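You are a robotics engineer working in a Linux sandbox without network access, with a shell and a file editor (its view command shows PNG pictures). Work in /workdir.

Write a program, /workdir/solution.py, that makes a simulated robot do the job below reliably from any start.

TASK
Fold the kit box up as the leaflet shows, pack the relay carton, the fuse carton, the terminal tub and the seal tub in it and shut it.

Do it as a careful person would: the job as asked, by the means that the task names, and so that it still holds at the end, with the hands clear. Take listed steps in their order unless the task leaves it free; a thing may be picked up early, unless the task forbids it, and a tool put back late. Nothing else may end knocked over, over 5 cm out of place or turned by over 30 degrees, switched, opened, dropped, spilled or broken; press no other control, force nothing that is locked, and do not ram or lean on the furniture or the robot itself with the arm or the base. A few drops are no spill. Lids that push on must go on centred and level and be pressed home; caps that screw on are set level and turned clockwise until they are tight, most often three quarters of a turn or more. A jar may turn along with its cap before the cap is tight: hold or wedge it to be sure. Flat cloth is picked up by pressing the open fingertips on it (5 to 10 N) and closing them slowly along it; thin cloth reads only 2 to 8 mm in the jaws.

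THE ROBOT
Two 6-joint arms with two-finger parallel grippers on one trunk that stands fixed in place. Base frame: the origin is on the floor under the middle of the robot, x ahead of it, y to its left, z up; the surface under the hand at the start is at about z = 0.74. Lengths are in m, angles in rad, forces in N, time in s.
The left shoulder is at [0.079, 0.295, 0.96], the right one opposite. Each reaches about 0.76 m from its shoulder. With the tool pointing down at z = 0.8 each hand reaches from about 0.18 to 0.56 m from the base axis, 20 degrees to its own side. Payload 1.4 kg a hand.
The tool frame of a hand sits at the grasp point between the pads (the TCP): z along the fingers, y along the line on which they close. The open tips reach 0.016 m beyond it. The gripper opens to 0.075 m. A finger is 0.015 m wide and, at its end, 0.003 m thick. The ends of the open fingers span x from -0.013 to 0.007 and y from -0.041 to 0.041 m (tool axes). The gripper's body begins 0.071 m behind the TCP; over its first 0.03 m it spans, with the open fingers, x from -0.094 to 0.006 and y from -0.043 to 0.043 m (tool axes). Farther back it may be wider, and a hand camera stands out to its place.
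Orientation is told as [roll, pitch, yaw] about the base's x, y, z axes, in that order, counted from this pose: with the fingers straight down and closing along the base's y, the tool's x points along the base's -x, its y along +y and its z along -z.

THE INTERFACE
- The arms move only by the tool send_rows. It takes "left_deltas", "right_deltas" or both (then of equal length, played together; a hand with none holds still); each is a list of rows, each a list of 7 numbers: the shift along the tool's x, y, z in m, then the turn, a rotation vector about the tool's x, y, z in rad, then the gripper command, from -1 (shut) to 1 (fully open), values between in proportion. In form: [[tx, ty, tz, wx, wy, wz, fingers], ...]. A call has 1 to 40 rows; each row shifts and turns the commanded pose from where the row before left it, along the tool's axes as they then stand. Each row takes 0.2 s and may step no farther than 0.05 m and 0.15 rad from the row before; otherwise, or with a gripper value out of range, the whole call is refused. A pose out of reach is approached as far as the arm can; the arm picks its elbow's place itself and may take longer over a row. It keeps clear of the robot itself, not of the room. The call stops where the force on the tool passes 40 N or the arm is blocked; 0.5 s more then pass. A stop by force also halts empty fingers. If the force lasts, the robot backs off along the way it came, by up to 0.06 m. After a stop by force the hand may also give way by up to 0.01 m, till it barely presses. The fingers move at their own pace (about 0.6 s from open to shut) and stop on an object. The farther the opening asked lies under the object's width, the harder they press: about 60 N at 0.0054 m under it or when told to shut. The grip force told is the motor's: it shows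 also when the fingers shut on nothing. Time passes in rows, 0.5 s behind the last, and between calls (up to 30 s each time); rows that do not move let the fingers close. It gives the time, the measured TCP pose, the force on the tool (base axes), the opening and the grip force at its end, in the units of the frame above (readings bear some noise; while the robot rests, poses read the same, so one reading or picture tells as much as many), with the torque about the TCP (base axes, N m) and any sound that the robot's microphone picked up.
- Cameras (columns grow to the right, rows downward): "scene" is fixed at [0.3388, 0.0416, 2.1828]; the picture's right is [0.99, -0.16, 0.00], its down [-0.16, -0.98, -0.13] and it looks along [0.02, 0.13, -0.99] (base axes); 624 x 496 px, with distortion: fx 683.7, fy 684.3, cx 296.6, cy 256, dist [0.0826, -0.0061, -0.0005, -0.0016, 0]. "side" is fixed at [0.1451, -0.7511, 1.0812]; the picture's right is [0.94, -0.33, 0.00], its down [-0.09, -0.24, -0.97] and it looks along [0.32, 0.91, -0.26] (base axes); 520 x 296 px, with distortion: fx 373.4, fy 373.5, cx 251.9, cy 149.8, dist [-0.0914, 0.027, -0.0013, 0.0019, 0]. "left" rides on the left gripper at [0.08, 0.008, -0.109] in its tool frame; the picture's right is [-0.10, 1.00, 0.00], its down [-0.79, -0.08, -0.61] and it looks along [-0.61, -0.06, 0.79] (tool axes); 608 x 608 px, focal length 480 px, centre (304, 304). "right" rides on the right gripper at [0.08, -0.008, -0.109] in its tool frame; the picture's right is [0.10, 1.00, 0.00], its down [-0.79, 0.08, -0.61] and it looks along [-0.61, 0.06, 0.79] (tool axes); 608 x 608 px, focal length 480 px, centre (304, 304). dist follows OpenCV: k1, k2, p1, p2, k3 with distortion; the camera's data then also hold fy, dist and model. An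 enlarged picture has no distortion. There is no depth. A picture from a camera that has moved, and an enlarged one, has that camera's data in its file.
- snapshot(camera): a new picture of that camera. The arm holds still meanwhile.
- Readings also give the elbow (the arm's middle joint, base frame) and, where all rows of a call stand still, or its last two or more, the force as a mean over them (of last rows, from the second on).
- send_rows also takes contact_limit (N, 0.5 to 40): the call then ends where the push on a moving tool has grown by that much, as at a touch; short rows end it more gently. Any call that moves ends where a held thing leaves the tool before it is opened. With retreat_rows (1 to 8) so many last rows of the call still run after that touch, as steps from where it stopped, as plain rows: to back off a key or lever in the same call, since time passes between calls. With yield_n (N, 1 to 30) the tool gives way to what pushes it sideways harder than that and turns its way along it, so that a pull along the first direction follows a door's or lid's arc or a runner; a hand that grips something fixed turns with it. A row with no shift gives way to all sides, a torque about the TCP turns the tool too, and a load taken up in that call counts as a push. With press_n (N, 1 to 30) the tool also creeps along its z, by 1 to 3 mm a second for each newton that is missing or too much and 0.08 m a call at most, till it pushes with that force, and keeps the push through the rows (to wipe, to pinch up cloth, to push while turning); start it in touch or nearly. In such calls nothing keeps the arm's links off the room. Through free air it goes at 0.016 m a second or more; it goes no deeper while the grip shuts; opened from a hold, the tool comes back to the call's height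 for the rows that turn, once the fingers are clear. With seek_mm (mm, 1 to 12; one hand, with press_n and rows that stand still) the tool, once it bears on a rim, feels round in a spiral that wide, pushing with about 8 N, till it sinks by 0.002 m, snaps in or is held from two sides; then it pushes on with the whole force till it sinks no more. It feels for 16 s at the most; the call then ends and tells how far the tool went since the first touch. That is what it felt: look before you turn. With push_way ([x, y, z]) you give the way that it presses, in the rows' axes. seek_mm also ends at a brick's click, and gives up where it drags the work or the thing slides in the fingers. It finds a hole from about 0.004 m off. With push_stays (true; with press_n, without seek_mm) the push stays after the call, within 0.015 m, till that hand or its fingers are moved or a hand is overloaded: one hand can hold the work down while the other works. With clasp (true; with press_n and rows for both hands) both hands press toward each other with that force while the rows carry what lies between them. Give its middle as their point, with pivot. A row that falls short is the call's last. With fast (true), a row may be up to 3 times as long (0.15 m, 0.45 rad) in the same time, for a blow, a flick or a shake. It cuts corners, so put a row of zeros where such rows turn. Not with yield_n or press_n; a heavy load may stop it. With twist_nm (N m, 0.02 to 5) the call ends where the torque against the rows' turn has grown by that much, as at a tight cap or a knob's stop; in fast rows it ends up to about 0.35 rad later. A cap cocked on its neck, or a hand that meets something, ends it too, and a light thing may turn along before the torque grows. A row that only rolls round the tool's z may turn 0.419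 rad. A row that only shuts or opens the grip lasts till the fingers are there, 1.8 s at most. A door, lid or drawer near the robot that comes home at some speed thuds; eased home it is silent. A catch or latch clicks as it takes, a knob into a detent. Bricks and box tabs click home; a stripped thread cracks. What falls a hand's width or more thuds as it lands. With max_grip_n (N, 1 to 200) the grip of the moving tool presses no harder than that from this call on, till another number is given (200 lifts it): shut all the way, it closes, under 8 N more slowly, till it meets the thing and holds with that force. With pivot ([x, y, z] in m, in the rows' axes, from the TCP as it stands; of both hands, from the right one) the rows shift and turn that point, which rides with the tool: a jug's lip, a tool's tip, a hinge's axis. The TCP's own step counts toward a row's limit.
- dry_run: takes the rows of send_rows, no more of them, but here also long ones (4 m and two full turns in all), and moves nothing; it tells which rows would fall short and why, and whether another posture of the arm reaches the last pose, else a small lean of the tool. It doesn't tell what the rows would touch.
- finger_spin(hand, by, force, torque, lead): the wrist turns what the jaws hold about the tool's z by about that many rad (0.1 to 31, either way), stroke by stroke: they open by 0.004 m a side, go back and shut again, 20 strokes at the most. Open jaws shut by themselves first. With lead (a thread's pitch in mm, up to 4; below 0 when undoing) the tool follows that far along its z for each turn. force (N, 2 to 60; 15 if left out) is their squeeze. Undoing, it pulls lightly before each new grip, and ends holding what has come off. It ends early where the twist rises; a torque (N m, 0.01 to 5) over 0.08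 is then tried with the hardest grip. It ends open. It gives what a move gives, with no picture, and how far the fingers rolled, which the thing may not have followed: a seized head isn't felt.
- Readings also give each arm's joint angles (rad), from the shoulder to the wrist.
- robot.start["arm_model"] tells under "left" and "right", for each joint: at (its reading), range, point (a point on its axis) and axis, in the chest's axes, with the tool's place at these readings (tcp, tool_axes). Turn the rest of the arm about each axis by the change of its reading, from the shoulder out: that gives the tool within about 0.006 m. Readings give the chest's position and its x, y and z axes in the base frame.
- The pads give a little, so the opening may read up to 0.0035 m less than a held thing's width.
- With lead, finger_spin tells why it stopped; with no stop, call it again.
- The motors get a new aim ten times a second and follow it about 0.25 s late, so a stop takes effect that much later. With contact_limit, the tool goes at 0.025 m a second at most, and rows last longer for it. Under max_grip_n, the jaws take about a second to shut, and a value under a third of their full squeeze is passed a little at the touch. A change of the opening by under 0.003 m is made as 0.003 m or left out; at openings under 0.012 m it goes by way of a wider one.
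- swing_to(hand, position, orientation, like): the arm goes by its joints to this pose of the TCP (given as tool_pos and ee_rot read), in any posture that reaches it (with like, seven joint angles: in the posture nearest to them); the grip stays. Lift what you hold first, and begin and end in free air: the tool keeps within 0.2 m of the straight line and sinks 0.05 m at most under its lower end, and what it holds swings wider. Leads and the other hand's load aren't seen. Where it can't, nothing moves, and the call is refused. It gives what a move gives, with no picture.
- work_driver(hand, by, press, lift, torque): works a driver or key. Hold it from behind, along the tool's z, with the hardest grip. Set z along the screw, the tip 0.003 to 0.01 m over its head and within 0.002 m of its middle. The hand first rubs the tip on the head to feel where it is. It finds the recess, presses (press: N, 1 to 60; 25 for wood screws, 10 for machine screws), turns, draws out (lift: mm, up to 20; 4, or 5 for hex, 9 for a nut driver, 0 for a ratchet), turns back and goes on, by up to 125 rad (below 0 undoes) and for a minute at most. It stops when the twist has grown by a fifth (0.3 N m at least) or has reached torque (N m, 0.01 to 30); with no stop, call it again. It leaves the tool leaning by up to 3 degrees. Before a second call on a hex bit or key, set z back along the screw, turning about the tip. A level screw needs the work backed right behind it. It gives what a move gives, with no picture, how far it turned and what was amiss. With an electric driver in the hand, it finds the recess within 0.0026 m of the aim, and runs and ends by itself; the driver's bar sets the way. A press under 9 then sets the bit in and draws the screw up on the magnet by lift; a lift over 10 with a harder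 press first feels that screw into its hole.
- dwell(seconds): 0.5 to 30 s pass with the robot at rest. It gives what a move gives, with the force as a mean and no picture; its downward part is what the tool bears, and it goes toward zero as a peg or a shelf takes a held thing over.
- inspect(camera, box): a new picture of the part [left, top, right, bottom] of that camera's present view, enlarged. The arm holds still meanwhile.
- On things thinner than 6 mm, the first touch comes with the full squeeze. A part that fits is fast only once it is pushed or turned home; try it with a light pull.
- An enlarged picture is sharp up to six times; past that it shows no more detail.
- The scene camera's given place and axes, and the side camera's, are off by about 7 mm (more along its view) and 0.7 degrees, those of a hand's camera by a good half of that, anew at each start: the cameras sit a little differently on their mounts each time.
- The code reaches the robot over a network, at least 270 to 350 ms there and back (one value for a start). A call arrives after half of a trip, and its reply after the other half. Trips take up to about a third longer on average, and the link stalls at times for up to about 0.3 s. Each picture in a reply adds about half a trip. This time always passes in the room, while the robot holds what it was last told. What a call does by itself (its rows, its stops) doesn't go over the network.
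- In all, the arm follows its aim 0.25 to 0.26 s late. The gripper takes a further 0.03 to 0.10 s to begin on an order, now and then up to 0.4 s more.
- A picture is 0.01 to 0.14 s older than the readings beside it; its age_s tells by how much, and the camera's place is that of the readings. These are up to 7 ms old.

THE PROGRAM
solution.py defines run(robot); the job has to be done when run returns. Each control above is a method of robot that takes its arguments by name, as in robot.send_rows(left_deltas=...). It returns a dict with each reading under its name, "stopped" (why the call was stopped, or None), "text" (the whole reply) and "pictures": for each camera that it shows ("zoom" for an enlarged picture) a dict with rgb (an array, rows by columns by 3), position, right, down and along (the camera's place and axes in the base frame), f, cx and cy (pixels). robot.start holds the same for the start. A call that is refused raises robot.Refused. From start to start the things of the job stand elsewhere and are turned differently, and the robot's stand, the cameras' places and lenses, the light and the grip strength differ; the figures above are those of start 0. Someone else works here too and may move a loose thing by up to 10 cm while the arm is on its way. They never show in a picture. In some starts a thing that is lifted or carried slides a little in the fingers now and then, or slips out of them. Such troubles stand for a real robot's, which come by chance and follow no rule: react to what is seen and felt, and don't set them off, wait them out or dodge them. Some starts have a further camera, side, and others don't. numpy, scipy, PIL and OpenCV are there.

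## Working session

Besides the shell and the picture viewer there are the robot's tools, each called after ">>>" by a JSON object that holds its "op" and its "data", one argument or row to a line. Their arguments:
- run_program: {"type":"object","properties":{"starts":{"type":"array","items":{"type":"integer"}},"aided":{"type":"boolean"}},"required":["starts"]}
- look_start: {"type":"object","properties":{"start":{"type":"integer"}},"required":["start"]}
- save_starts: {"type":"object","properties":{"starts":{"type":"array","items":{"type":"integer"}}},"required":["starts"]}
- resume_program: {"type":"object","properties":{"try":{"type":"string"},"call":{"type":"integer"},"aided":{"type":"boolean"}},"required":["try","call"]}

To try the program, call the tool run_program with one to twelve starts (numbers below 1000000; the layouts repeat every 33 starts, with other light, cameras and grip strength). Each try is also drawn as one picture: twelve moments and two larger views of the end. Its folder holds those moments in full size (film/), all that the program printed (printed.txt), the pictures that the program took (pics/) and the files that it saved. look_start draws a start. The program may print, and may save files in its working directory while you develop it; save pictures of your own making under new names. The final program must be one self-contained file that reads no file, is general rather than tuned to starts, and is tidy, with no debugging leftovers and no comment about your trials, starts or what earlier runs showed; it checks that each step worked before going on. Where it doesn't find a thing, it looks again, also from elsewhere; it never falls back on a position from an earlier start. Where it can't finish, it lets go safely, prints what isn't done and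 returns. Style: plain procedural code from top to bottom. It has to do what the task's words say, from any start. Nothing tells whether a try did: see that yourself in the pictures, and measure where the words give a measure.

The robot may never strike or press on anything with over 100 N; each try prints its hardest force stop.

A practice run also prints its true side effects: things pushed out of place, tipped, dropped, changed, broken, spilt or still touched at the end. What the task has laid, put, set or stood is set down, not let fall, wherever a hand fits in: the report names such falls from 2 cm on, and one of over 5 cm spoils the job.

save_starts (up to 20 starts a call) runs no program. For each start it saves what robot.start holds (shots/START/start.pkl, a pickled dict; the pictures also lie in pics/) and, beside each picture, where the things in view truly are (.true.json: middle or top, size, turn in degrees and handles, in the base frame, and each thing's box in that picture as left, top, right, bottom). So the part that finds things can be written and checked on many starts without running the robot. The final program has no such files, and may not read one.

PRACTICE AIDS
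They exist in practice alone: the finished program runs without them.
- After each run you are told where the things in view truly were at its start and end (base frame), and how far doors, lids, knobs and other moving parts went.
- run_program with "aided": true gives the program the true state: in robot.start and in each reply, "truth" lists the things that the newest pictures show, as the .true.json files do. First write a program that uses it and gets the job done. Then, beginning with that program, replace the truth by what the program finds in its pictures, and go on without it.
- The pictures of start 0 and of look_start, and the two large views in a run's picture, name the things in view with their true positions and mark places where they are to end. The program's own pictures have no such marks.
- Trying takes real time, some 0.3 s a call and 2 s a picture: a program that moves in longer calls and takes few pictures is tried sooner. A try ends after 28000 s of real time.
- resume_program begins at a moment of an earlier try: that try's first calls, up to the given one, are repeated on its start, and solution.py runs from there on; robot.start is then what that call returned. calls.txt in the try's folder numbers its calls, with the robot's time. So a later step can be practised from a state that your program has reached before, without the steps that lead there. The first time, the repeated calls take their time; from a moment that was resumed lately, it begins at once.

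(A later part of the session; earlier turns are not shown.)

```bash
cd /workdir; cat dev/steps.py
```

```text
import core
from core import *


def step(hand, place, stance, width=0, pad=None, force=(0, 0, 0)):
    """A step in the box's axes (mm, degrees, N) as told for the right hand; the left hand's is its mirror image.

    With pad (a bearing), the place is not the middle between the tips but the tip of the finger on that side.
    """
    R = attitude(*stance)
    aside = 0 if pad is None else np.sign(R[:, 1] @ [cos(pad), sin(pad), 0]) * width / 2
    place = np.array(place) - aside * R[:, 1]
    mirror = np.diag([SIGN[hand], 1, 1])
    return Step(at(*mirror @ place, mirror @ R @ np.diag([1, SIGN[hand], 1])), width, rz(S.x[5]) @ mirror @ force)


def wait(seconds):
    reply = S.robot.dwell(seconds=seconds)
    note(reply)
    if reply.get('stopped'):
        raise Lost(reply['stopped'])
    core.trace('wait')  #dev


def work(hand, goal, way, pushes, lag):
    """Go to a step, pushing harder and harder one way while the fingertips lag (mm). Gives whether they get there."""
    way = rz(S.x[5]) @ way
    for extra in pushes:
        follow({hand: [goal._replace(force=goal.force + extra * way)]}, 0.04, rest=2)
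        if (goal.pose - tip(hand))[:3, 3] @ way < lag * MM:
            return True
    return False


def stance2(camera, sideways, back):
    """A stance from a lean to the hand's own side and a lean toward the front of the box."""
    return camera, np.arctan2(-back, sideways) / DEG, np.hypot(sideways, back)


def slant(hand, most):
    """How far (degrees) a hand leans toward the robot to work on a blank that lies far from its shoulder."""
    return np.interp(np.linalg.norm(S.x[:2] - SHOULDER[hand][:2]), (0.53, 0.575), (0, most))


def hold_floor(hand, x, y, press=16, stance=None, check=True):
    stance = stance or stance2(-90, 28, slant(hand, 18))
    high = max(18, (present(hand).pose[2, 3] - TABLE) / MM)
    follow({hand: [step(hand, (x, y, z), stance) for z in (high, 18)]})
    if check:
        look_before(hand)
    follow({hand: [step(hand, (x, y, 3), stance, force=(0, 0, -f)) for f in (0, press)]}, 0.04)


def lift_hand(hand, z=85):
    M, width, _ = present(hand)
    follow({hand: [Step(M, width), Step(shifted(M, UP * max(TABLE + z * MM - M[2, 3], 0)), width)]})


def stand_by(hand):
    """Wait beside the box, or nearer to the robot where the arm or the leaflet leaves no room there."""
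    for back in range(0, 31, 5):
        goal = step(hand, (170, -3 * back, 85), stance2(-90, 15, back))
        if joint_room(hand, goal.pose) > 0.2 and stand_gaps(hand_points(goal.pose, 0)).min() > 0.035:
            break
    lift_hand(hand)
    travel(hand, goal)
    anchor(hand)


def edge_point(radius, angle, bite, lean):
    """Distance out and height of a fingertip whose pad bears on the edge of a flap (mm)."""
    slope = min(lean, 90 - angle)
    return (radius * cos(angle) + 1.5 * sin(angle) - bite * sin(slope),
            1.5 + radius * sin(angle) - 1.5 * cos(angle) - bite * cos(slope))


def reached(hand):
    """Where the fingertips are, in the terms of step()."""
    return (inv(box_place()) @ core.tip(hand))[:3, 3] / MM * [SIGN[hand], 1, 1]


def prise_side(hand):
    """Lift a side wall by friction on its edge, higher each time, until it stays clear of the bench."""
    def P(x, z, force=(0, 0, 0)):
        return step(hand, (x, 0, z + 6 * sin(back)), stance2(-90, 6, back), 36, 0, force)
    name, back = hand[0] + 'side', slant(hand, 24)
    follow({hand: [P(140, 70), P(137, 9)]})
    look_before(hand)
    for top in (27, 30, 35, 40):
        if fold(name) > 6:
            return
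        top -= int(43 * sin(fold(name)))
        follow({hand: [P(135, 0, (0, 0, -4)), P(129, 0, (-13, 0, -4))]}, 0.03, rest=2)
        lift = [P(129, min(z, top), (-13, 0, 0)) for z in range(6, top + 12, 3)]
        follow({hand: lift + [P(121, top - 3), P(121, 62), P(142, 62), P(142, 9)]}, 0.1)
        expect(name, 12, 6)
        look(hand, name)


def push_side(hand):
    """Bend a side wall well past upright and hold it there. Where the arm would be stretched, the hand leans toward the robot."""
    first = slant(hand, 28)
    last = max(first, 18 * (joint_room(hand, step(hand, (50, 0, 20), (-90, 0, 5), 36, 0).pose) < 0.35))

    def P(angle, push):
        lean = np.interp(angle, (20, 90, 150), (25, 15, 5))
        out, z = edge_point(43, angle, np.interp(angle, (5, 60, 110), (3, 7, 10)), lean)
        rise, stance = min(lean, 90 - angle), stance2(-90, lean, np.interp(angle, (20, 110), (first, last)))
        return step(hand, (86.5 + out, 0, max(z, 6 * sin(first))), stance, 36, 0, (-push * cos(rise), 0, push * sin(rise)))
    under = [step(hand, (x, 0, 6 * sin(first)), stance2(-90, 25, first), 36, 0, (-f, 0, -3)) for x, f in ((139, 0), (129, 7))]
    follow({hand: under}, 0.03, rest=2)
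    follow({hand: [P(a, np.interp(a, (20, 45, 70, 120, 135, 150), (8, 4, 3, 3, 5, 9))) for a in range(10, 151, 10)]}, 0.035)
    wait(25)
    back = [P(a, 0) for a in range(135, 65, -15)]
    follow({hand: back + [step(hand, (108, 0, 70), stance2(-90, 15, first), 36, 0)]}, 0.05)
    expect(hand[0] + 'side', 85, 6)
    expect(hand[0] + 'fe', -6, 8)
    expect(hand[0] + 'be', -6, 8)


def turn_ear(hand, end):
    """Swing the front (end -1) or back (end 1) ear inward; a back ear is pushed low down at first, or it digs into the floor."""
    def P(angle, rise=0, push=0):
        c, s, low = cos(angle), sin(angle), np.interp(angle, (55, 105), (1, 0)) * (end > 0)
        stance = (stance2(min(90 - angle, 45), 18, slant(hand, 13) - 3) if end < 0 else
                  stance2(-90, 17 + 10 * low, np.interp(angle, (20, 90), (18, 15)) + slant(hand, 18)))
        radius = 36 + 2 * low
        place = 90 - radius * s + 6 * c, end * (63.2 + radius * c + 6 * s), 22 - 7 * low + rise
        return step(hand, place, stance, 46 * (end > 0), 0, (-push * c, -push * end * s, 0))
    follow({hand: [P(-25, 60), P(-25)]})
    look_before(hand)
    follow({hand: [P(angle, push=1) for angle in np.linspace(0, 132, 10)]}, 0.04, 0.3)
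    wait(10)
    follow({hand: [P(102), P(72), P(67, 50)]}, 0.06)
    expect(hand[0] + ('fe' if end < 0 else 'be'), 82, 8)


def raise_side(hand):
    hold_floor(OTHER[hand], 34, 0, 20)
    if fold(hand[0] + 'side') < 10:
        prise_side(hand)
    push_side(hand)


def turn_ears(hand):
    """Swing both ears of one side inward, and look at them with the other hand's camera."""
    ears = {1: hand[0] + 'be', -1: hand[0] + 'fe'}
    hold_floor(OTHER[hand], 34, 0)
    for end, name in ears.items():
        if fold(name) < 72:
            turn_ear(hand, end)
    stand_by(hand)
    lift_hand(OTHER[hand])
    follow({OTHER[hand]: [step(OTHER[hand], (70, 0, 100), (-10, -60, 15 + slant(OTHER[hand], 15)), 75)]})
    look(OTHER[hand], *ears.values())


def on_blank(name, place, **folds):
    """A point of a panel (mm, as told on the flat blank) and the panel's axes, in the box's axes, at these folds."""
    angles = S.x[FOLDS].copy()
    for key, degrees in folds.items():
        angles[NAMES.index(key) - 1] = degrees * DEG
    F = panel_frames(frame(p=(0, 0, CARD / 2)), angles)[NAMES.index(name)]
    return apply(F, np.array(place) * MM) / MM, F[:3, :3]


def posed(hand, place, R, width, force=(0, 0, 0)):
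    mirror = np.diag([SIGN[hand], 1, 1])
    return Step(at(*mirror @ place, mirror @ R @ np.diag([1, SIGN[hand], 1])), width, rz(S.x[5]) @ mirror @ force)


def pinch(hand, name, place, bearing, camera, width, back_off=0, force=(0, 0, 0), **folds):
    """A step with the jaws about a panel's faces, the fingers pointing along a bearing of the flat blank."""
    point, axes = on_blank(name, (*place, 0), **folds)
    z = np.array([cos(bearing), sin(bearing), 0])
    x = camera * np.cross(UP, z)
    R = axes @ np.stack([x, np.cross(z, x), z], 1)
    return posed(hand, point - back_off * R[:, 2], R, width, force)


def put_estimate(place):
    S.x[:2], S.x[5] = place[:2, 3], yaw_of(place) * DEG


def shift_box(hand, place):
    """Carry the pinched box to another place."""
    grip = inv(box_place()) @ present(hand).pose
    put_estimate(place)
    follow({hand: [Step(place @ grip, 0)]}, 0.05, 0.3)
    box_may_have_moved(0.003, 0.02)


def on_wall(hand, z, width):
    return step(hand, (87, 5, z), stance2(-90, 0, 8), width)


def take_wall(hand):
    travel(hand, on_wall(hand, 85, 30), on_wall(hand, 55, 30))
    look_before(hand)
    follow({hand: [on_wall(hand, 22, 30)]}, 0.08)
    set_grip(hand, 0)


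def slip_under(hand, beside, under):
    follow({hand: [beside._replace(pose=shifted(beside.pose, UP * height)) for height in (0.08, 0.014)]}, 0.12)
    follow({hand: [beside, under]}, 0.04)


BESIDE_ROLL = stance2(-45, 33, -6)


def raise_front():
    """Tilt the tray by a back ear, lay the flat front panels on a finger of the other hand, and bend them up with that."""
    def on_ear(z, width, tilt=0):
        there, pivot = step('right', (-52, 63.5, z), stance2(0, 28, 0), width), box_place() @ frame(p=(0.0865, 0.0665, 0))
        return there._replace(pose=pivot @ frame(ry(tilt * DEG) @ rx(-0.2 * tilt * DEG)) @ inv(pivot) @ there.pose)

    def under(front=0, out=0, push=0):
        R, width = rx(-0.4 * front * DEG) @ attitude(*stance2(-90, 63, 2)), np.interp(front, (0, 50), (42, 70))
        point, _ = on_blank('inner', (60 + out, -151, -1.5 - np.interp(front, (0, 75), (11, 27))), front=front, top=0, inner=0)
        point[2] = max(point[2], 5)
        return posed('left', point + np.sign(R[2, 1]) * R[:, 1] * width / 2, R, width, push * np.array([-0.3, sin(front), cos(front)]))
    travel('right', on_ear(85, 30), on_ear(58, 30))
    look_before('right')
    follow({'right': [on_ear(18, 30)]}, 0.08)
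    set_grip('right', 0)
    follow({'right': [on_ear(20, 0, 9)]}, 0.05)
    slip_under('left', under(out=48), under())
    settle(['left'], 0.003, 2)
    follow({'right': [on_ear(18, 0, 4)]}, 0.05)
    set_grip('right', 26)
    follow({'right': [on_ear(62, 26, 4)]})
    hold_floor('right', 16, 8, 22, BESIDE_ROLL, False)
    follow({'left': [under(a, 0, f) for a, f in ((12, 4), (25, 4.5), (40, 3.5), (55, 3), (75, 3))]}, 0.05)
    wait(5)
    follow({'left': [under(55), under(35), under(26), under(26, 56)]}, 0.06)
    expect('front', 33, 10)
    follow({'left': [step('left', (110, -140, 70), stance2(-10, 25, 10), 30)]})
    look('left', 'front')


def roll_point(front, top, inner, bite, lean):
    """Where a fingertip bears on the outside of the inner wall near its edge, and the slope of that contact."""
    angles = np.cumsum([front, top, inner])
    slope = min(lean, 90 - angles[2])
    y = -66.5 - cos(angles) @ [43, 6.9, 39.8] - 1.5 * sin(angles[2]) + bite * sin(slope)
    z = 1.5 + sin(angles) @ [43, 6.9, 39.8] - 1.5 * cos(angles[2]) - bite * cos(slope)
    return y, z, slope


ROLL = [  # front, top, inner, lean, opening, push
    (28, 7, 6, 25, 0, 4), (42, 7, 6, 25, 0, 3), (58, 6, 5, 22, 0, 2.5), (75, 6, 5, 18, 14, 2.5), (90, 8, 7, 12, 24, 3),
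    (92, 18, 14, 8, 32, 7), (92, 32, 12, 6, 36, 6), (92, 48, 10, 6, 42, 5), (92, 68, 9, 10, 46, 5), (91, 85, 12, 14, 46, 8)]
FOLD_DOWN = [  # height of the outer fingertip, opening, lean, downward push
    (35, 39, 14, 6), (28, 39, 8, 8), (24, 37, 3, 6), (20, 31, 0, 4), (17, 24, 0, 2), (17, 18, 0, 0)]


def roll_front(hand):
    """Push the front wall upright and on over its top, till the inner wall lies level over the tray."""
    def P(front, top, inner, lean, width=0, push=0, off=0, x=29):
        y, z, slope = roll_point(*np.maximum([front, top, inner], [fold('front'), fold('top'), fold('inner')]), 13, lean - 10)
        return step(hand, (x, y - 3 * max(cos(slope), 0) - off, max(z, 3)), stance2(0, 30 - 0.5 * lean, lean), width, 90,
                    (0, push * cos(slope), push * sin(slope)))
    beside = P(0, 0, 0, 20, off=22, x=150)
    follow({hand: [beside._replace(pose=shifted(beside.pose, UP * 0.03)), P(0, 0, 0, 22, off=22, x=90), P(0, 0, 0, 25, off=18)]})
    look_before(hand)
    if fold('front') < 15:
        raise Lost('the front wall lies flat')
    follow({hand: [P(0, 0, 0, 25)] + [P(*row) for row in ROLL[:6] if row[0] > fold('front')]}, 0.04)
    if not work(hand, P(*ROLL[6]), [0, 1, 0], (0, 2, 4, 6), 10):
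        return False
    follow({hand: [P(*row) for row in ROLL[7:]]}, 0.04)
    return work(hand, P(*ROLL[-1]), -UP, (0, 2, 4, 6), 6) and reached(hand)[1] > -72


def on_front(hand, z, width, lean=0, down=0, back=0, y=-68):
    """The outer finger on the outside of the front wall."""
    return step(hand, (30, y, z), stance2(0, 30 - 0.5 * max(lean, 0), lean), width, -90, (0, back, -down))


def straddle_front(hand):
    """Stand a front wall that is curled already upright with the outer finger, the inner one over the inner wall."""
    def P(front, off=0, up=0, push=0):
        point, _ = on_blank('front', (30, -100, -1.5), front=front)
        return on_front(hand, point[2] + up, 48, 28, back=push, y=point[1] - off)
    follow({hand: [P(fold('front'), 20, 60), P(fold('front'), 20)]})
    follow({hand: [P(front, push=2.5) for front in np.linspace(fold('front'), 90, 4)]}, 0.04)
    return True


def fold_down(hand):
    """Press the inner wall down into the tray with the inner finger, while the outer one backs the front wall."""
    return all(work(hand, on_front(hand, z, width, lean, down, 3), -UP, range(0, 17, 2), 5) for z, width, lean, down in FOLD_DOWN)


def lock_front(hand):
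    """Squeeze the inner wall to the front wall, then ease the grip while the other hand presses the tabs home."""
    def about(z, back, width=0):
        return step(hand, (30, -60 - (z > 20) * 3, z), stance2(0, 30, back), width)

    def on_top(z, push=0):
        return step(other, (52, -62, z), stance2(-80, 36, 0), force=(0, 0, -push))
    other = OTHER[hand]
    for k in range(3):
        set_grip(hand, 0, max_grip_n=200)
        for back in (3, 6, 9, 12):
            follow({hand: [about(17, back)]}, 0.03, 0.2, rest=2)
            if S.now[hand + '_gripper_width'] < 0.0115:
                break
        if S.now[hand + '_gripper_width'] < 0.006:
            break
        follow({hand: [about(17, 0)]}, 0.03, 0.2)
        if k == 0:
            follow({other: [step(other, (x, 14, z), BESIDE_ROLL) for x, z in ((33, 3), (56, 60))] + [on_top(62), on_top(56)]}, 0.1)
            settle([other], 0.0015, 2)
        for squeeze in (16, 10, 6):
            follow({other: [on_top(47), on_top(47, 6)]}, 0.03)
            follow({hand: [about(17, 0)]}, rest=4, max_grip_n=squeeze)
            follow({other: [on_top(46, 20)]}, rest=5)
            if 'click' in S.heard:
                break
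        follow({other: [on_top(47), on_top(57)]})
        if 'click' in S.heard:
            break
        set_grip(hand, 20)
    if S.width[other] == 0 and reached(other)[2] > 30:
        follow({other: [step(other, (90, -62, 85), stance2(-80, 36, 0))]})
    return 'click' in S.heard


def fold_front(hand='left'):
    S.heard = ''
    hold_floor(OTHER[hand], 33, 14, 20, BESIDE_ROLL)
    folds = {'front': 45}
    if (straddle_front if fold('top') + fold('inner') > 85 else roll_front)(hand):
        folds = {'front': 52, 'top': 54, 'inner': max(fold('inner'), 4)}
        if fold_down(hand):
            folds = {'front': 90, 'top': 84, 'inner': 95} if lock_front(hand) else {'front': 52, 'top': 52, 'inner': 56}
    M, width, _ = present(hand)
    follow({hand: [Step(M, width), Step(M, max(width, 36)), Step(shifted(M, rz(S.x[5]) @ [0, -0.015, 0.05]), max(width, 36))]},
           0.06, max_grip_n=200)
    for name, degrees in folds.items():
        expect(name, degrees, 2 if 'click' in S.heard else 6)
    for name in ('rside', 'lside', 'rfe', 'lfe') * ('click' in S.heard):
        expect(name, 90, 1.5)


def raise_lid(place):
    def under(back=0, lid=0, out=0, push=0):
        angle = back + lid
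        point, _ = on_blank('lid', (96 + out, np.interp(angle, (30, 90), (168, 196)), -1.5), back=back, lid=lid)
        point += [0, 7 * sin(angle), -18 * max(cos(angle), 0)]
        point[2] = max(point[2], 4)
        return step('right', point, stance2(-90, 52, 12), 0, force=(0, -push * sin(angle), push * cos(angle)))
    take_wall('left')
    follow({'left': [on_wall('left', 57, 0)]}, 0.05)
    shift_box('left', place)
    slip_under('right', under(out=45), under())
    follow({'left': [on_wall('left', 26, 0)]}, 0.05)
    set_grip('left', 30)
    follow({'left': [on_wall('left', 70, 30)]})
    hold_floor('left', 32, -12, 18, stance2(20, 26, 14), False)
    follow({'right': [under(b, 5, 0, f) for b, f in ((10, 3), (20, 3), (35, 2), (50, 1.5), (65, 1.5), (80, 1.5), (92, 2))]}, 0.05)
    follow({'right': [under(91, a, 0, f) for a, f in ((15, 4), (28, 4), (40, 3))]}, 0.05)
    wait(10)
    follow({'right': [under(b, a) for b, a in ((75, 30), (60, 24), (45, 15))] + [under(42, 12, 45)]}, 0.06)
    expect('back', 48, 6)
    expect('lid', 20, 6)


def sloped(slope):
    """The folds of back wall and lid when the lid is drawn from its rest to this slope."""
    extra = slope - fold('back') - fold('lid')
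    return {'back': fold('back') + 0.6 * extra, 'lid': fold('lid') + 0.4 * extra}


def take_lid(hand, name, place, bearing, upright=86):
    """Put the open jaws about a panel of the leaning lid, draw the lid upright with them and shut them."""
    def P(slope, width, back_off=0):
        there, held = (pinch(hand, name, place, bearing, 1, width, **sloped(s), **{name: 0}).pose for s in (slope, upright))
        R = rz(-SIGN[hand] * 0.45 * (upright - slope) * DEG) @ held[:3, :3]
        return Step(frame(R, there[:3, 3] - back_off * MM * R[:, 2]), width)
    leaning = fold('back') + fold('lid')
    follow({hand: [P(leaning - 2, 60, 55)]})
    look_before(hand)
    follow({hand: [P(leaning - 2, 60), P((leaning + upright) / 2, 44), P(upright, 16)]}, 0.07)
    set_grip(hand, 0)
    for panel, degrees in sloped(upright).items():
        expect(panel, degrees, 2)


def on_wing(hand, wing, width=0, back_off=0):
    return pinch(hand, 'rwing', (100, 176), 204, 1, width, back_off, **sloped(86), rwing=wing)


def on_flap(hand, width=0, back_off=0, flap=0, slope=86, place=(52, 220), bearing=215):
    return pinch(hand, 'flap', place, bearing, 1, width, back_off, **sloped(slope), flap=flap)


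def astride(hand, x, front, width, push=0):
    """The jaws astride the upright lid's side edge, the front pad this far before the lid."""
    middle, _ = on_blank('lid', (x, 164, front - width / 2), **sloped(86))
    there = posed(hand, middle, np.eye(3), width, (-push, 0, 0))
    return there._replace(pose=frame(on_wing(hand, 0).pose[:3, :3], there.pose[:3, 3]))


def twist_wing(hand, last=113):
    """Pinch a wing and twist it inward as far as the hand can."""
    follow({hand: [on_wing(hand, 0, 40, 45), on_wing(hand, 0, 40), on_wing(hand, 0, 14)]}, 0.08)
    set_grip(hand, 0)
    follow({hand: [on_wing(hand, a) for a in np.linspace(0, last, 9)]}, 0.05, 0.4, rest=15)
    follow({hand: [on_wing(hand, a) for a in (96, 80, 64)]}, 0.05, 0.4)
    set_grip(hand, 24)
    follow({hand: [on_wing(hand, 64, 24, 36), on_wing(hand, 34, 30, 38), astride(hand, 130, 22, 38)]}, 0.08)


def lay_wing_over(hand):
    """Slide the jaws over the lid's edge, so that they lay the wing over against the lid. Gives whether they get there."""
    follow({hand: [astride(hand, 130, 22, 38), astride(hand, 104, 22, 38)]}, 0.08)
    settle([hand], 0.0015, 3)
    follow({hand: [astride(hand, 92, 22, 38), astride(hand, 79, 22, 38, 1.5)]}, 0.03)
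    follow({hand: [astride(hand, 70, 22, 30, 2), astride(hand, 50, 22, 26, 2.5)]}, 0.03, rest=2)
    there = reached(hand)[0] < 68
    if there:
        settle([hand], 0.004, 2)
        follow({hand: [astride(hand, 48, 11, 12.5, 1)]}, 0.03)
        wait(5)
    follow({hand: [astride(hand, 50, 38, 42), astride(hand, 100, 38, 56), astride(hand, 132, 38, 56)]}, 0.05)
    return there


def fold_wing(hand):
    name = hand[0] + 'wing'
    twist_wing(hand)
    for _ in range(3):
        there = lay_wing_over(hand)
        expect(name, 92, 5)
        look('scene', name)
        if there and fold(name) > 82:
            return


def hand_over_flap(hand, back_off, **grasp):
    follow({hand: [on_flap(hand, 30, back_off, **grasp), on_flap(hand, 30, 0, **grasp), on_flap(hand, 14, 0, **grasp)]}, 0.08)
    set_grip(hand, 0)
    set_grip(OTHER[hand], 30)
    follow({OTHER[hand]: [on_flap(OTHER[hand], 30, 70)]}, 0.08)


def fold_flap(hand, last=120):
    def P(flap, slope, width=0, back_off=0):
        return on_flap(hand, width, back_off, flap, slope, (50, 257), 229)
    follow({hand: [P(a, np.interp(a, (0, 20, 120), (86, 80, 41))) for a in np.linspace(0, last, 12)]}, 0.05, 0.4)
    wait(8)
    follow({hand: [P(last * 0.8, 54), P(last * 0.58, 64)]}, 0.05, 0.4)
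    set_grip(hand, 18)
    follow({hand: [P(last * 0.58, 64, 18, 50)]}, 0.06)
    expect('flap', 0.58 * last, 8)
    expect('back', 41, 6)
    expect('lid', 20, 6)


def fold_wings_and_flap():
    hold_floor('left', 32, -12, 18, stance2(20, 26, 14))
    take_lid('right', 'flap', (52, 220), 215)
    lift_hand('left')
    follow({'left': [step('left', (170, 0, 100), (-60, 0, 40))]})
    fold_wing('left')
    hand_over_flap('left', 62)
    fold_wing('right')
    hand_over_flap('right', 38, place=(50, 257), bearing=229)
    follow({'left': [step('left', (170, 0, 120), (-20, 0, 40))]})
    hold_floor('left', 36, -12, 18, stance2(20, 27, 14), False)
    fold_flap('right')


def on_lid(hand, back, lid, push=0, x=60, along=75, clear=0):
    slope = back + lid
    point, axes = on_blank('lid', (x, 109.8 + along, -1.5 - clear - np.interp(slope, (100, 180), (7, 2))), back=back, lid=lid)
    return step(hand, point, stance2(-90, np.interp(slope, (100, 180), (52, 35)), 12), force=push * axes[:, 2])


def on_corner(hand, gape, flap, wider=0, above=0, push=0):
    """The open jaws astride the fold between lid and flap, one fingertip on each."""
    folds = {'back': 90, 'lid': 90 - gape, 'flap': flap}
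    upper, _ = on_blank('lid', (20, 208, -1.5), **folds)
    lower, axes = on_blank('flap', (20, 254, -1.5), **folds)
    across = upper - lower
    return step(hand, (upper + lower) / 2 + UP * above, stance2(0, 18, np.arctan2(across[2], across[1]) / DEG),
                np.linalg.norm(across) + wider, force=push * axes[:, 2] - 1.2 * UP * (above == 0))


def spread_walls():
    """Push the side walls outward, as far as their ears let them, to make room for the wings."""
    def both(*steps):
        return {hand: [step(hand, (x, -18, z), stance2(-90, 12, 6), force=(push, 0, 0)) for x, z, push in steps] for hand in HANDS}
    follow(both((73, 85, 0), (73, 58, 0)))
    for hand in HANDS:
        look_before(hand)
    follow(both((73, 33, 0), (79, 33, 0), (79, 33, 5)), 0.04, rest=6)
    follow(both((76, 33, 0), (76, 58, 0), (110, 85, 0)), 0.06)


def on_roll(z, width, y=-63, back=0):
    return step('left', (45, y, z), stance2(0, 12, back), width)


def swing_lid():
    """Push the lid over, while the other hand holds the box at first. Gives whether its wings go in between the walls."""
    back, lid = fold('back'), fold('lid')
    follow({'left': [on_roll(85, 34), on_roll(60, 34)],
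            'right': [on_lid('right', back, lid, x=140, clear=15), on_lid('right', back, lid, clear=15)]}, 0.1)
    look_before('left')
    follow({'left': [on_roll(32, 34)]}, 0.06)
    set_grip('left', 0)
    follow({'right': [on_lid('right', b, a, f) for b, a, f in ((back, lid, 0), (60, 22, 0.5), (75, 25, 0.8), (86, 27, 1))]}, 0.05)
    set_grip('left', 30)
    follow({'left': [on_roll(56, 30, back=15), on_roll(60, 30, -115, 15)]}, 0.1)
    follow({'right': [on_lid('right', 90, a, 2.2) for a in (36, 47, 59)]}, 0.05, rest=2)
    lag = (reached('right') - on_blank('lid', (60, 184.8, -5), back=90, lid=59)[0]) @ [0, sin(31), cos(31)]
    expect('back', 90, 1)
    expect('lid', 59 - 0.76 * lag, 5)
    box_may_have_moved(0.003, 0.03)
    if look('left', 'lid') and fold('lid') > 50:
        return True
    way = [on_lid('right', b, a) for b, a in ((90, 42), (80, 30), (60, 24))]
    follow({'right': way + [on_lid('right', 49, 23, x=x, clear=15) for x in (60, 140)]}, 0.05)
    expect('back', 49, 5)
    expect('lid', 23, 5)
    return False


def behind_box(x, y, z, push=0):
    return step('right', (x, y, z), stance2(-72, 46, -7), force=(0, -push, 0))


def tuck_flap():
    """Bend the flap in behind the front wall, with a finger behind the box. Bent too far, it would not hold the lid."""
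    follow({'right': [on_lid('right', 90, 59, 2.2)]}, 0.05)
    settle(['right'], 0.003, 2)
    follow({'left': [on_roll(125, 40, -115, 10), on_corner('left', 32, 70, 6, 25), on_corner('left', 32, 70, 6, 4)]}, 0.1)
    follow({'left': [on_corner('left', 26, 70, 4)]}, 0.04)
    follow({'right': [on_lid('right', 90, 58, clear=15), behind_box(70, 92, 75), behind_box(40, 92, 14), behind_box(-8, 88, 10)]}, 0.1)
    follow({'right': [behind_box(-8, 75, 10)]}, 0.03)
    extra = 0
    for gape, flap, push in (25, 85, 2), (25, 100, 3.9), (24, 108, 4.6), (21, 108, 4.6), (17, 108, 4.5), (11, 104, 3.9):
        goals = {'left': on_corner('left', gape, flap, push=push + extra), 'right': behind_box(-8, 75, 10, max(push + extra - 2, 0))}
        follow({hand: [goal] for hand, goal in goals.items()}, 0.02)
        left, right = ((tip(hand) - goal.pose)[:3, 3] @ box_place()[:3, 1] / MM for hand, goal in goals.items())
        extra = np.clip(extra - 0.3 * (left - right - 4.5), -1.5, 1) * (flap > 90)
    follow({'left': [on_top(10, 35, 20, 2), on_top(6, 32, 10, 3), on_top(0, 31, 0, 4), on_top(0, 31, 0, 6)],
            'right': [behind_box(-8, y, 10) for y in (75, 75, 80, 88)]}, 0.03)
    wait(10)
    follow({'left': [on_top(0), on_top(25)], 'right': [behind_box(20, 92, 14), behind_box(60, 92, 60)]}, 0.03)
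    stand_by('right')
    check_lid()


def on_top(gape, width=31, lean=0, push=0):
    """A fingertip on the lid near its front edge, the other before the box."""
    point, _ = on_blank('lid', (20, 208, -1.5), back=90, lid=90 - gape)
    return step('left', point, stance2(0, 18, lean), width, 90, (0, 0, -push))


def press_lid():
    """Press a lid whose flap is in the rest of the way."""
    follow({'left': [on_top(35)]}, 0.1)
    follow({'left': [on_top(0, push=4), on_top(0, push=9)]}, 0.03)
    wait(20)
    follow({'left': [on_top(0), on_top(25)]}, 0.03)
    check_lid()


def check_lid():
    for name, degrees in (('back', 88), ('lid', 92), ('flap', 86)):
        expect(name, degrees, 4)
    follow({'left': [step('left', (130, -20, 85), stance2(-10, 22, 5), 75)]})
    look('left', 'lid', 'back')
```

```bash
cd /workdir; cat tools/scan14.py; cat dev/go.py; cat dev/fake.py; cat dev/clash.py; cat tools/sum.sh
```

```text
# scan places for each stage against a stand: joint room and hand-to-stand gap
import sys; sys.path.insert(0,'/workdir/dev'); sys.path.insert(0,'/workdir/tools')
from fake import *
import fake,main,moves,items,fitpose,pickle
from moves import *
F.verbose=False; F.gaps=False
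REC=[]
def rec(paths,*a,**k):
    S.heard='click'; name=sys._getframe(1).f_code.co_name
    if name in('travel','lift_hand','work'): name=sys._getframe(2).f_code.co_name
    for h,p in paths.items():
        for st in p: REC.append((h,inv(box_place())@st.pose,st.width,name))
        S.goal[h]=p[-1]
steps.follow=moves.follow=core.follow=rec
def record(stage,pl=(0.37,-0.14,-100),L=None):
    setup(*pl); S.stand=frame(p=(9,0,TABLE)); S.edge=0.2; S.heard=""
    if L is not None: lay(L)
    for h in HANDS: S.goal[h]=step(h,(170,0,85),(-90,0,15))
    REC.clear()
    def sb():
        for h in HANDS: stand_by(h)
    if stage=='sides':
        for h in('right','left'): raise_side(h); sb()
        for h in HANDS: turn_ears(h); sb()
    if stage=='raise': folds(rside=87,lside=87,rfe=84,lfe=84,rbe=82,lbe=82); raise_front(); sb()
    if stage=='front': folds(rside=87,lside=87,rfe=84,lfe=84,rbe=82,lbe=82,front=33); fold_front(); sb()
    if stage=='frontR': folds(rside=87,lside=87,rfe=84,lfe=84,rbe=82,lbe=82,front=33); fold_front('right'); sb()
    if stage=='lid': tray(); raise_lid(box_place()); sb()
    if stage=='wings': tray(); folds(back=48,lid=20); fold_wings_and_flap(); sb()
    if stage=='shut': tray(); folds(back=43,lid=18,rwing=92,lwing=92,flap=70); spread_walls(); swing_lid(); tuck_flap(); sb()
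    return [(h,M,apply(inv(np.eye(4)),hand_points(M,w)),n) for h,M,w,n in REC]
def judge(R,B):
    j={};g={};b={}
    for h,M,P,n in R:
        k=h[0]+':'+n; W=apply(B,P); q=ik(h,B@M@inv(TIP)); m=min((q-Q_LOW).min(),(Q_HIGH-q).min(),q[2]+1.05)-5*apart(fk(h,q),B@M@inv(TIP))[0]
        j[k]=min(j.get(k,9),m); g[k]=min(g.get(k,9),stand_gaps(W).min()); b[k]=min(b.get(k,9),np.hypot(np.maximum(W[:,0]-0.16,0),np.maximum(W[:,2]-0.87,0)).min())
    return j,g,b
def tell(R,pl):
    B=place_of(*pl); j,g,b=judge(R,B)
    print(np.round(np.array(pl)*[1000,1000,1]),'j',*['%s %.2f'%kv for kv in j.items() if kv[1]<0.12],'| stand',*['%s %.0f'%(k,v*1000) for k,v in g.items() if v<0.02],'| body',*['%s %.0f'%(k,v*1000) for k,v in b.items() if v<0.02],'| blank %.0f'%(1000*outline_gap(B)))
def lay(s): L=fitpose.LAY[s]; S.stand,S.edge=L['stand'],L['edge']
if __name__=='__main__':
    for st,part in (('sides','sides'),('raise','front'),('front','front'),('lid','lid'),('wings','wings'),('shut','shut')):
        print('==',st)
        for s in map(int,sys.argv[1:]):
            setup(); lay(s); B=best_place(part); pl=(B[0,3],B[1,3],yaw_of(B)); R=record(st,pl,s); print(s,end=' '); tell(R,pl)
"""development driver: stages with checkpoints"""
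from dbg import *
import dbg, main, traceback, glob, subprocess
def find_ck(robot):
    t=robot.start['clock']
    out=subprocess.run('grep -H CHECKPOINT /workdir/runs/0[6-9]*/log.txt /workdir/runs/[1-9]*/log.txt',shell=True,capture_output=True,text=True).stdout
    best=None
    for l in out.splitlines():
        w=l.split(); 
        if abs(float(w[w.index('clock')+1])-t)<4:
            p=os.path.dirname(l.split(':')[0])+'/ck_%s.pkl'%w[2]; st=pickle.load(open(p,'rb'))[1]
            if 'left_tool_pos' not in robot.start or np.allclose(st['now']['left_tool_pos'],robot.start['left_tool_pos'],atol=1e-3): best=p,w[2]
    return best
def go(robot,last=None,first=None,ck=None):
    names=[f.__name__ for _,f in main.STAGES]; k=0
    if ck: load(robot,glob.glob('/workdir/runs/'+ck)[0]); k=names.index(first)
    elif robot.start['clock']>1:
        p,name=find_ck(robot); load(robot,p); k=names.index(first or name)+(first is None); log('FROM',p)
    else: begin(Wrap(robot))
    try:
        for _,f in main.STAGES[k:names.index(last)+1 if last else 99]:
            main.carry_out(f); log('STAGE',f.__name__,status([])); save(f.__name__)
        print('done',status([]))
    except Unfinished as e: log('UNFINISHED',e); print('UNFINISHED',e); release(*HANDS); withdraw(*HANDS)
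    except Exception: log('CRASH',traceback.format_exc()); print('CRASH',traceback.format_exc()[-300:])
"""offline rehearsal: replaces follow/look by geometric checks"""
import sys,core,clash
from core import *
np.set_printoptions(precision=0,suppress=True,linewidth=190)
F=types.SimpleNamespace(rows=[],verbose=True,gaps=True,ignore=set())
def setup(x=0.41,y=0.0,yaw=-90):
    start_estimate(); S.x[26:]=0; S.x[0],S.x[1],S.x[5]=x,y,yaw*DEG
    S.goal={'left':Step(frame(DOWN,[.3,.4,.9]),75),'right':Step(frame(DOWN,[.3,-.4,.9]),75)}; S.width={h:75 for h in HANDS}
    S.slack={h:np.zeros(6) for h in HANDS}; F.rows=[]; S.adrift=set()
    S.robot=types.SimpleNamespace(dwell=lambda **k:{}); S.now={h+'_gripper_width':0.003 for h in HANDS}
def card_gap(A,N,skip=(),r=None):
    r=np.where(np.isin(N,('fore','wrist','nose')),0.032,0)
    Fr=panel_frames(box_pose(),S.x[FOLDS]); best=(9,'','')
    for i,o in enumerate(OUTLINES):
        if NAMES[i] in skip or (abs(Fr[i][2,2])>0.999 and apply(Fr[i],[*o[0],0])[2]<TABLE+.005): continue
        L=apply(inv(Fr[i]),A); k=np.nonzero((abs(L[:,2])<0.05)&(L[:,:2]>o.min(0)-.05).all(1)&(L[:,:2]<o.max(0)+.05).all(1))[0]
        if not len(k): continue
        L=L[k]; d=np.where(within(o,L[:,:2]),abs(L[:,2]),cKDTree(RIM_POINT[RIM_PANEL==i]).query(L)[0])-CARD/2-r[k]; j=d.argmin(); best=min(best,(d[j],N[k[j]],NAMES[i]))
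    return best
def follow(paths,speed=0,turn=0,rest=1,**o):
    n=max(map(len,paths.values())); jm=(9,);gp=(9,);mx=(9,);mz=(9,);cg=(9,'','',0)
    for k in range(n):
        new={h:p[min(k,len(p)-1)] for h,p in paths.items()}
        far=max(apart(S.goal[h].pose,v.pose)[0] for h,v in new.items())
        for s in ((0.33,.66,1) if far>0.04 else (1,)):
            M={h:between(S.goal[h].pose,new[h].pose,s) if h in new else S.goal[h].pose for h in HANDS}; q={h:ik(h,M[h]@inv(TIP)) for h in HANDS}
            W={h:S.goal[h].width+s*(new[h].width-S.goal[h].width) if h in new else S.goal[h].width for h in HANDS}
            for h in new:
                bad=apart(fk(h,q[h]),M[h]@inv(TIP))[0]; qq=q[h]+push_torques(h,q[h],new[h].force)/STIFFNESS
                m=np.minimum(qq-Q_LOW,Q_HIGH-qq); m[2]=min(m[2],qq[2]+1.33-0.25); jm=min(jm,(m.min()-bad*10,h[0]+str(m.argmin()+1),k))
                if F.gaps:
                    A,N,r=clash.arm(h,q[h],W[h]); i=(A[:,0]-r+9*(A[:,2]-r>0.885)).argmin(); mx=min(mx,(A[i,0]-r[i],N[i]))
                    i=(A[:,2]+9*(N=='finger')).argmin(); mz=min(mz,(A[i,2]-TABLE,N[i]))
                    cg=min(cg,(*card_gap(A,N,F.ignore),k))
            if F.gaps:
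                gp=min(gp,(*clash.gap(q['left'],W['left'],q['right'],W['right']),k))
                f={h:S.goal[h].force+s*(new.get(h,S.goal[h]).force-S.goal[h].force) for h in HANDS}
                if max(np.linalg.norm(v) for v in f.values())>1:
                    c={h:q[h]+push_torques(h,q[h],f[h])/STIFFNESS for h in HANDS}; g=clash.gap(c['left'],W['left'],c['right'],W['right']); gp=min(gp,(g[0],'CMD '+g[1],g[2],k))
        for h in new: S.goal[h]=new[h]
    name=sys._getframe(1).f_code.co_name; F.rows.append((name,jm,gp,mx,mz,cg))
    if F.verbose: line(name+' '+'+'.join(h[0] for h in paths),jm,gp,mx,mz,cg)
def line(name,jm,gp,mx,mz,cg):
    print('%-14s j %.2f %s@%d'%(name,*jm),*(['gap %.0f %s/%s@%d'%(gp[0]*1000,*gp[1:]),'x %.0f %s'%(mx[0]*1000,mx[1]),'z %.0f %s'%(mz[0]*1000,mz[1]),'card %.0f %s/%s@%d'%(cg[0]*1000,*cg[1:]) if cg[0]<0.03 else ''] if F.gaps else []))
def summary():
    out={}
    for name,*r in F.rows: out[name]=[min(a,b) for a,b in zip(r,out.get(name,r))]
    for name,r in out.items(): line(name,*r)
def folds(**k):
    for n,a in k.items(): expect(n,a,1)
def ears(): folds(rside=72,lside=72,rfe=82,lfe=82,rbe=82,lbe=82)
def tray(): folds(rside=90,lside=90,rfe=90,lfe=90,rbe=82,lbe=82,front=90,top=90,inner=90)
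core.follow=follow; core.look=lambda *a,**k:True; core.settle=lambda *a,**k:0; core.tip=lambda h:S.goal[h].pose; core.note=lambda r:None
def set_grip(h,w,**k): S.goal[h]=S.goal[h]._replace(width=w)
core.set_grip=set_grip
core.trace=lambda t:None; core.look_before=lambda h:None
import steps
from steps import *
def clear(h,st,skip=()):
    q=ik(h,st.pose@inv(TIP)); A,N,r=clash.arm(h,q,st.width); return card_gap(A,N,skip)
def jm(h,st):
    M=st.pose@inv(TIP); q=ik(h,M); m=np.minimum(q-Q_LOW,Q_HIGH-q); m[2]=min(m[2],q[2]+1.33-0.25); return m.min()-10*apart(fk(h,q),M)[0],m.argmin()+1
def low(h,st):
    q=ik(h,st.pose@inv(TIP)); A,N,r=clash.arm(h,q,st.width); return (A[:,2]+9*(N=='finger')).min()-TABLE,(A[:,0]-r+9*(A[:,2]-r>0.885)).min()
core.report=lambda *a:None
steps.reached=lambda h:(inv(at(0,0,0,np.eye(3)))@S.goal[h].pose)[:3,3]/MM*[SIGN[h],1,1]
def ph_sides():
    for h in ('right','left'): raise_side(h); stand_by('left'); stand_by('right')
    for h in HANDS: turn_ears(h); stand_by('left'); stand_by('right')
def ph_front():
    folds(rside=87,lside=87,rfe=88,lfe=88,rbe=88,lbe=88); stand_by('right'); stand_by('left'); F.rows=[]
    hold_floor('right',33,14,18,stance2(-45,33,-6)); prise_front('left'); roll_front('left'); lock_front('left')
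def ph_raise(): tray(); stand_by('right'); stand_by('left'); F.rows=[]; raise_lid(box_place())
def ph_wings():
    tray(); folds(back=48,lid=20); S.goal['left']=step('left',(32,-12,3),stance2(20,26,14)); S.goal['right']=step('right',(170,100,100),stance2(-90,52,12)); fold_wings_and_flap()
def ph_shut():
    tray(); folds(back=43,lid=18,rwing=92,lwing=92,flap=70); stand_by('right'); stand_by('left'); F.rows=[]; shut_lid()
PH=dict(sides=ph_sides,front=ph_front,rais=ph_raise,wings=ph_wings,shut=ph_shut)
"""offline clearance model (dev only)"""
from core import *
from scipy.spatial import ConvexHull
from functools import lru_cache
def fill(part,step=0.006):
    h=ConvexHull(part,qhull_options='QJ'); out=[]
    for t in part[h.simplices]:
        n=int(max(np.linalg.norm(t-np.roll(t,1,0),axis=1))/step)+1
        a,b=np.meshgrid(np.arange(n+1),np.arange(n+1)); k=a+b<=n
        out.append(t[0]+np.outer(a[k]/n,t[1]-t[0])+np.outer(b[k]/n,t[2]-t[0]))
    P=np.vstack(out); return P[np.unique((P/step*1.5).round(),axis=0,return_index=True)[1]]
def lump(xs,ys,zs): return np.array([(x,y,z) for x in xs for y in ys for z in zs],float)*MM
@lru_cache(None)
def cloud(w):
    parts=gripper_parts(w*MM)[3:]
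    P=[fill(p,0.003) for p in parts]; names=['finger']*len(P)
    for n,p in (('body',lump((-100,6),(-43,43),(-68,-92))),('motor',lump((-73,-15),(-29,29),(-92,-200))),('stalk',lump((-15,70),(-8,8),(-120,-135))),('cam',lump((68,102),(-18,18),(-103,-138)))):
        P.append(fill(p)); names.append(n)
    return np.vstack(P),np.concatenate([[n]*len(p) for n,p in zip(names,P)])
def arm(h,q,w):
    M,pts,ax=links(h,q); P,N=cloud(round(w)); P=apply(M,P)
    s=np.linspace(0,1,25)[:,None]
    rods=np.vstack([pts[2]+s*(pts[3]-pts[2]),pts[3]+s[::3]*(pts[4]-pts[3]),pts[4]-s[::3]*ax[4]*0.068])
    return np.vstack([P,rods]),np.r_[N,['fore']*25,['wrist']*9,['nose']*9],np.r_[np.zeros(len(P)),[0.035]*25,[0.035]*18]
def gap(qL,wL,qR,wR):
    A,NA,rA=arm('left',qL,wL); B,NB,rB=arm('right',qR,wR); best=(9,)
    for k in (rB==0,rB>0):
        d,i=cKDTree(B[k]).query(A); d=d-rA-rB[k][i]-0.012*(rA>0)-0.012*(rB[k][i]>0); j=d.argmin(); best=min(best,(d[j],NA[j],NB[k][i[j]]))
    return best
#!/bin/bash
# sum.sh runprefix : retries, stops and failed looks
for d in /workdir/runs/$1*; do echo "== ${d##*_} $(grep -E "BEGIN|LOST|UNFIN|carry [0-9]" $d/log.txt | sed -E 's/ +\|.*//; s/ \[\(.*//; s/BEGIN //; s/raising the /R/; s/turning the /T/; s/ wall//; s/ ears in//; s/\[[0-9]+\] //; s/ of /\//; s/rolling the front/roll/; s/moving the box/mv/; s/folding the wings and the flap/W/; s/shutting the lid/shut/; s/carry /c/' | tr '\n' ' ')"; grep STOPPED $d/log.txt | grep -v "left the tool" | cut -c1-100; grep "look.*False" $d/log.txt | cut -c1-110; grep -c "out of reach" $d/log.txt | grep -v '^0' | sed 's/^/short:/'; done
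```

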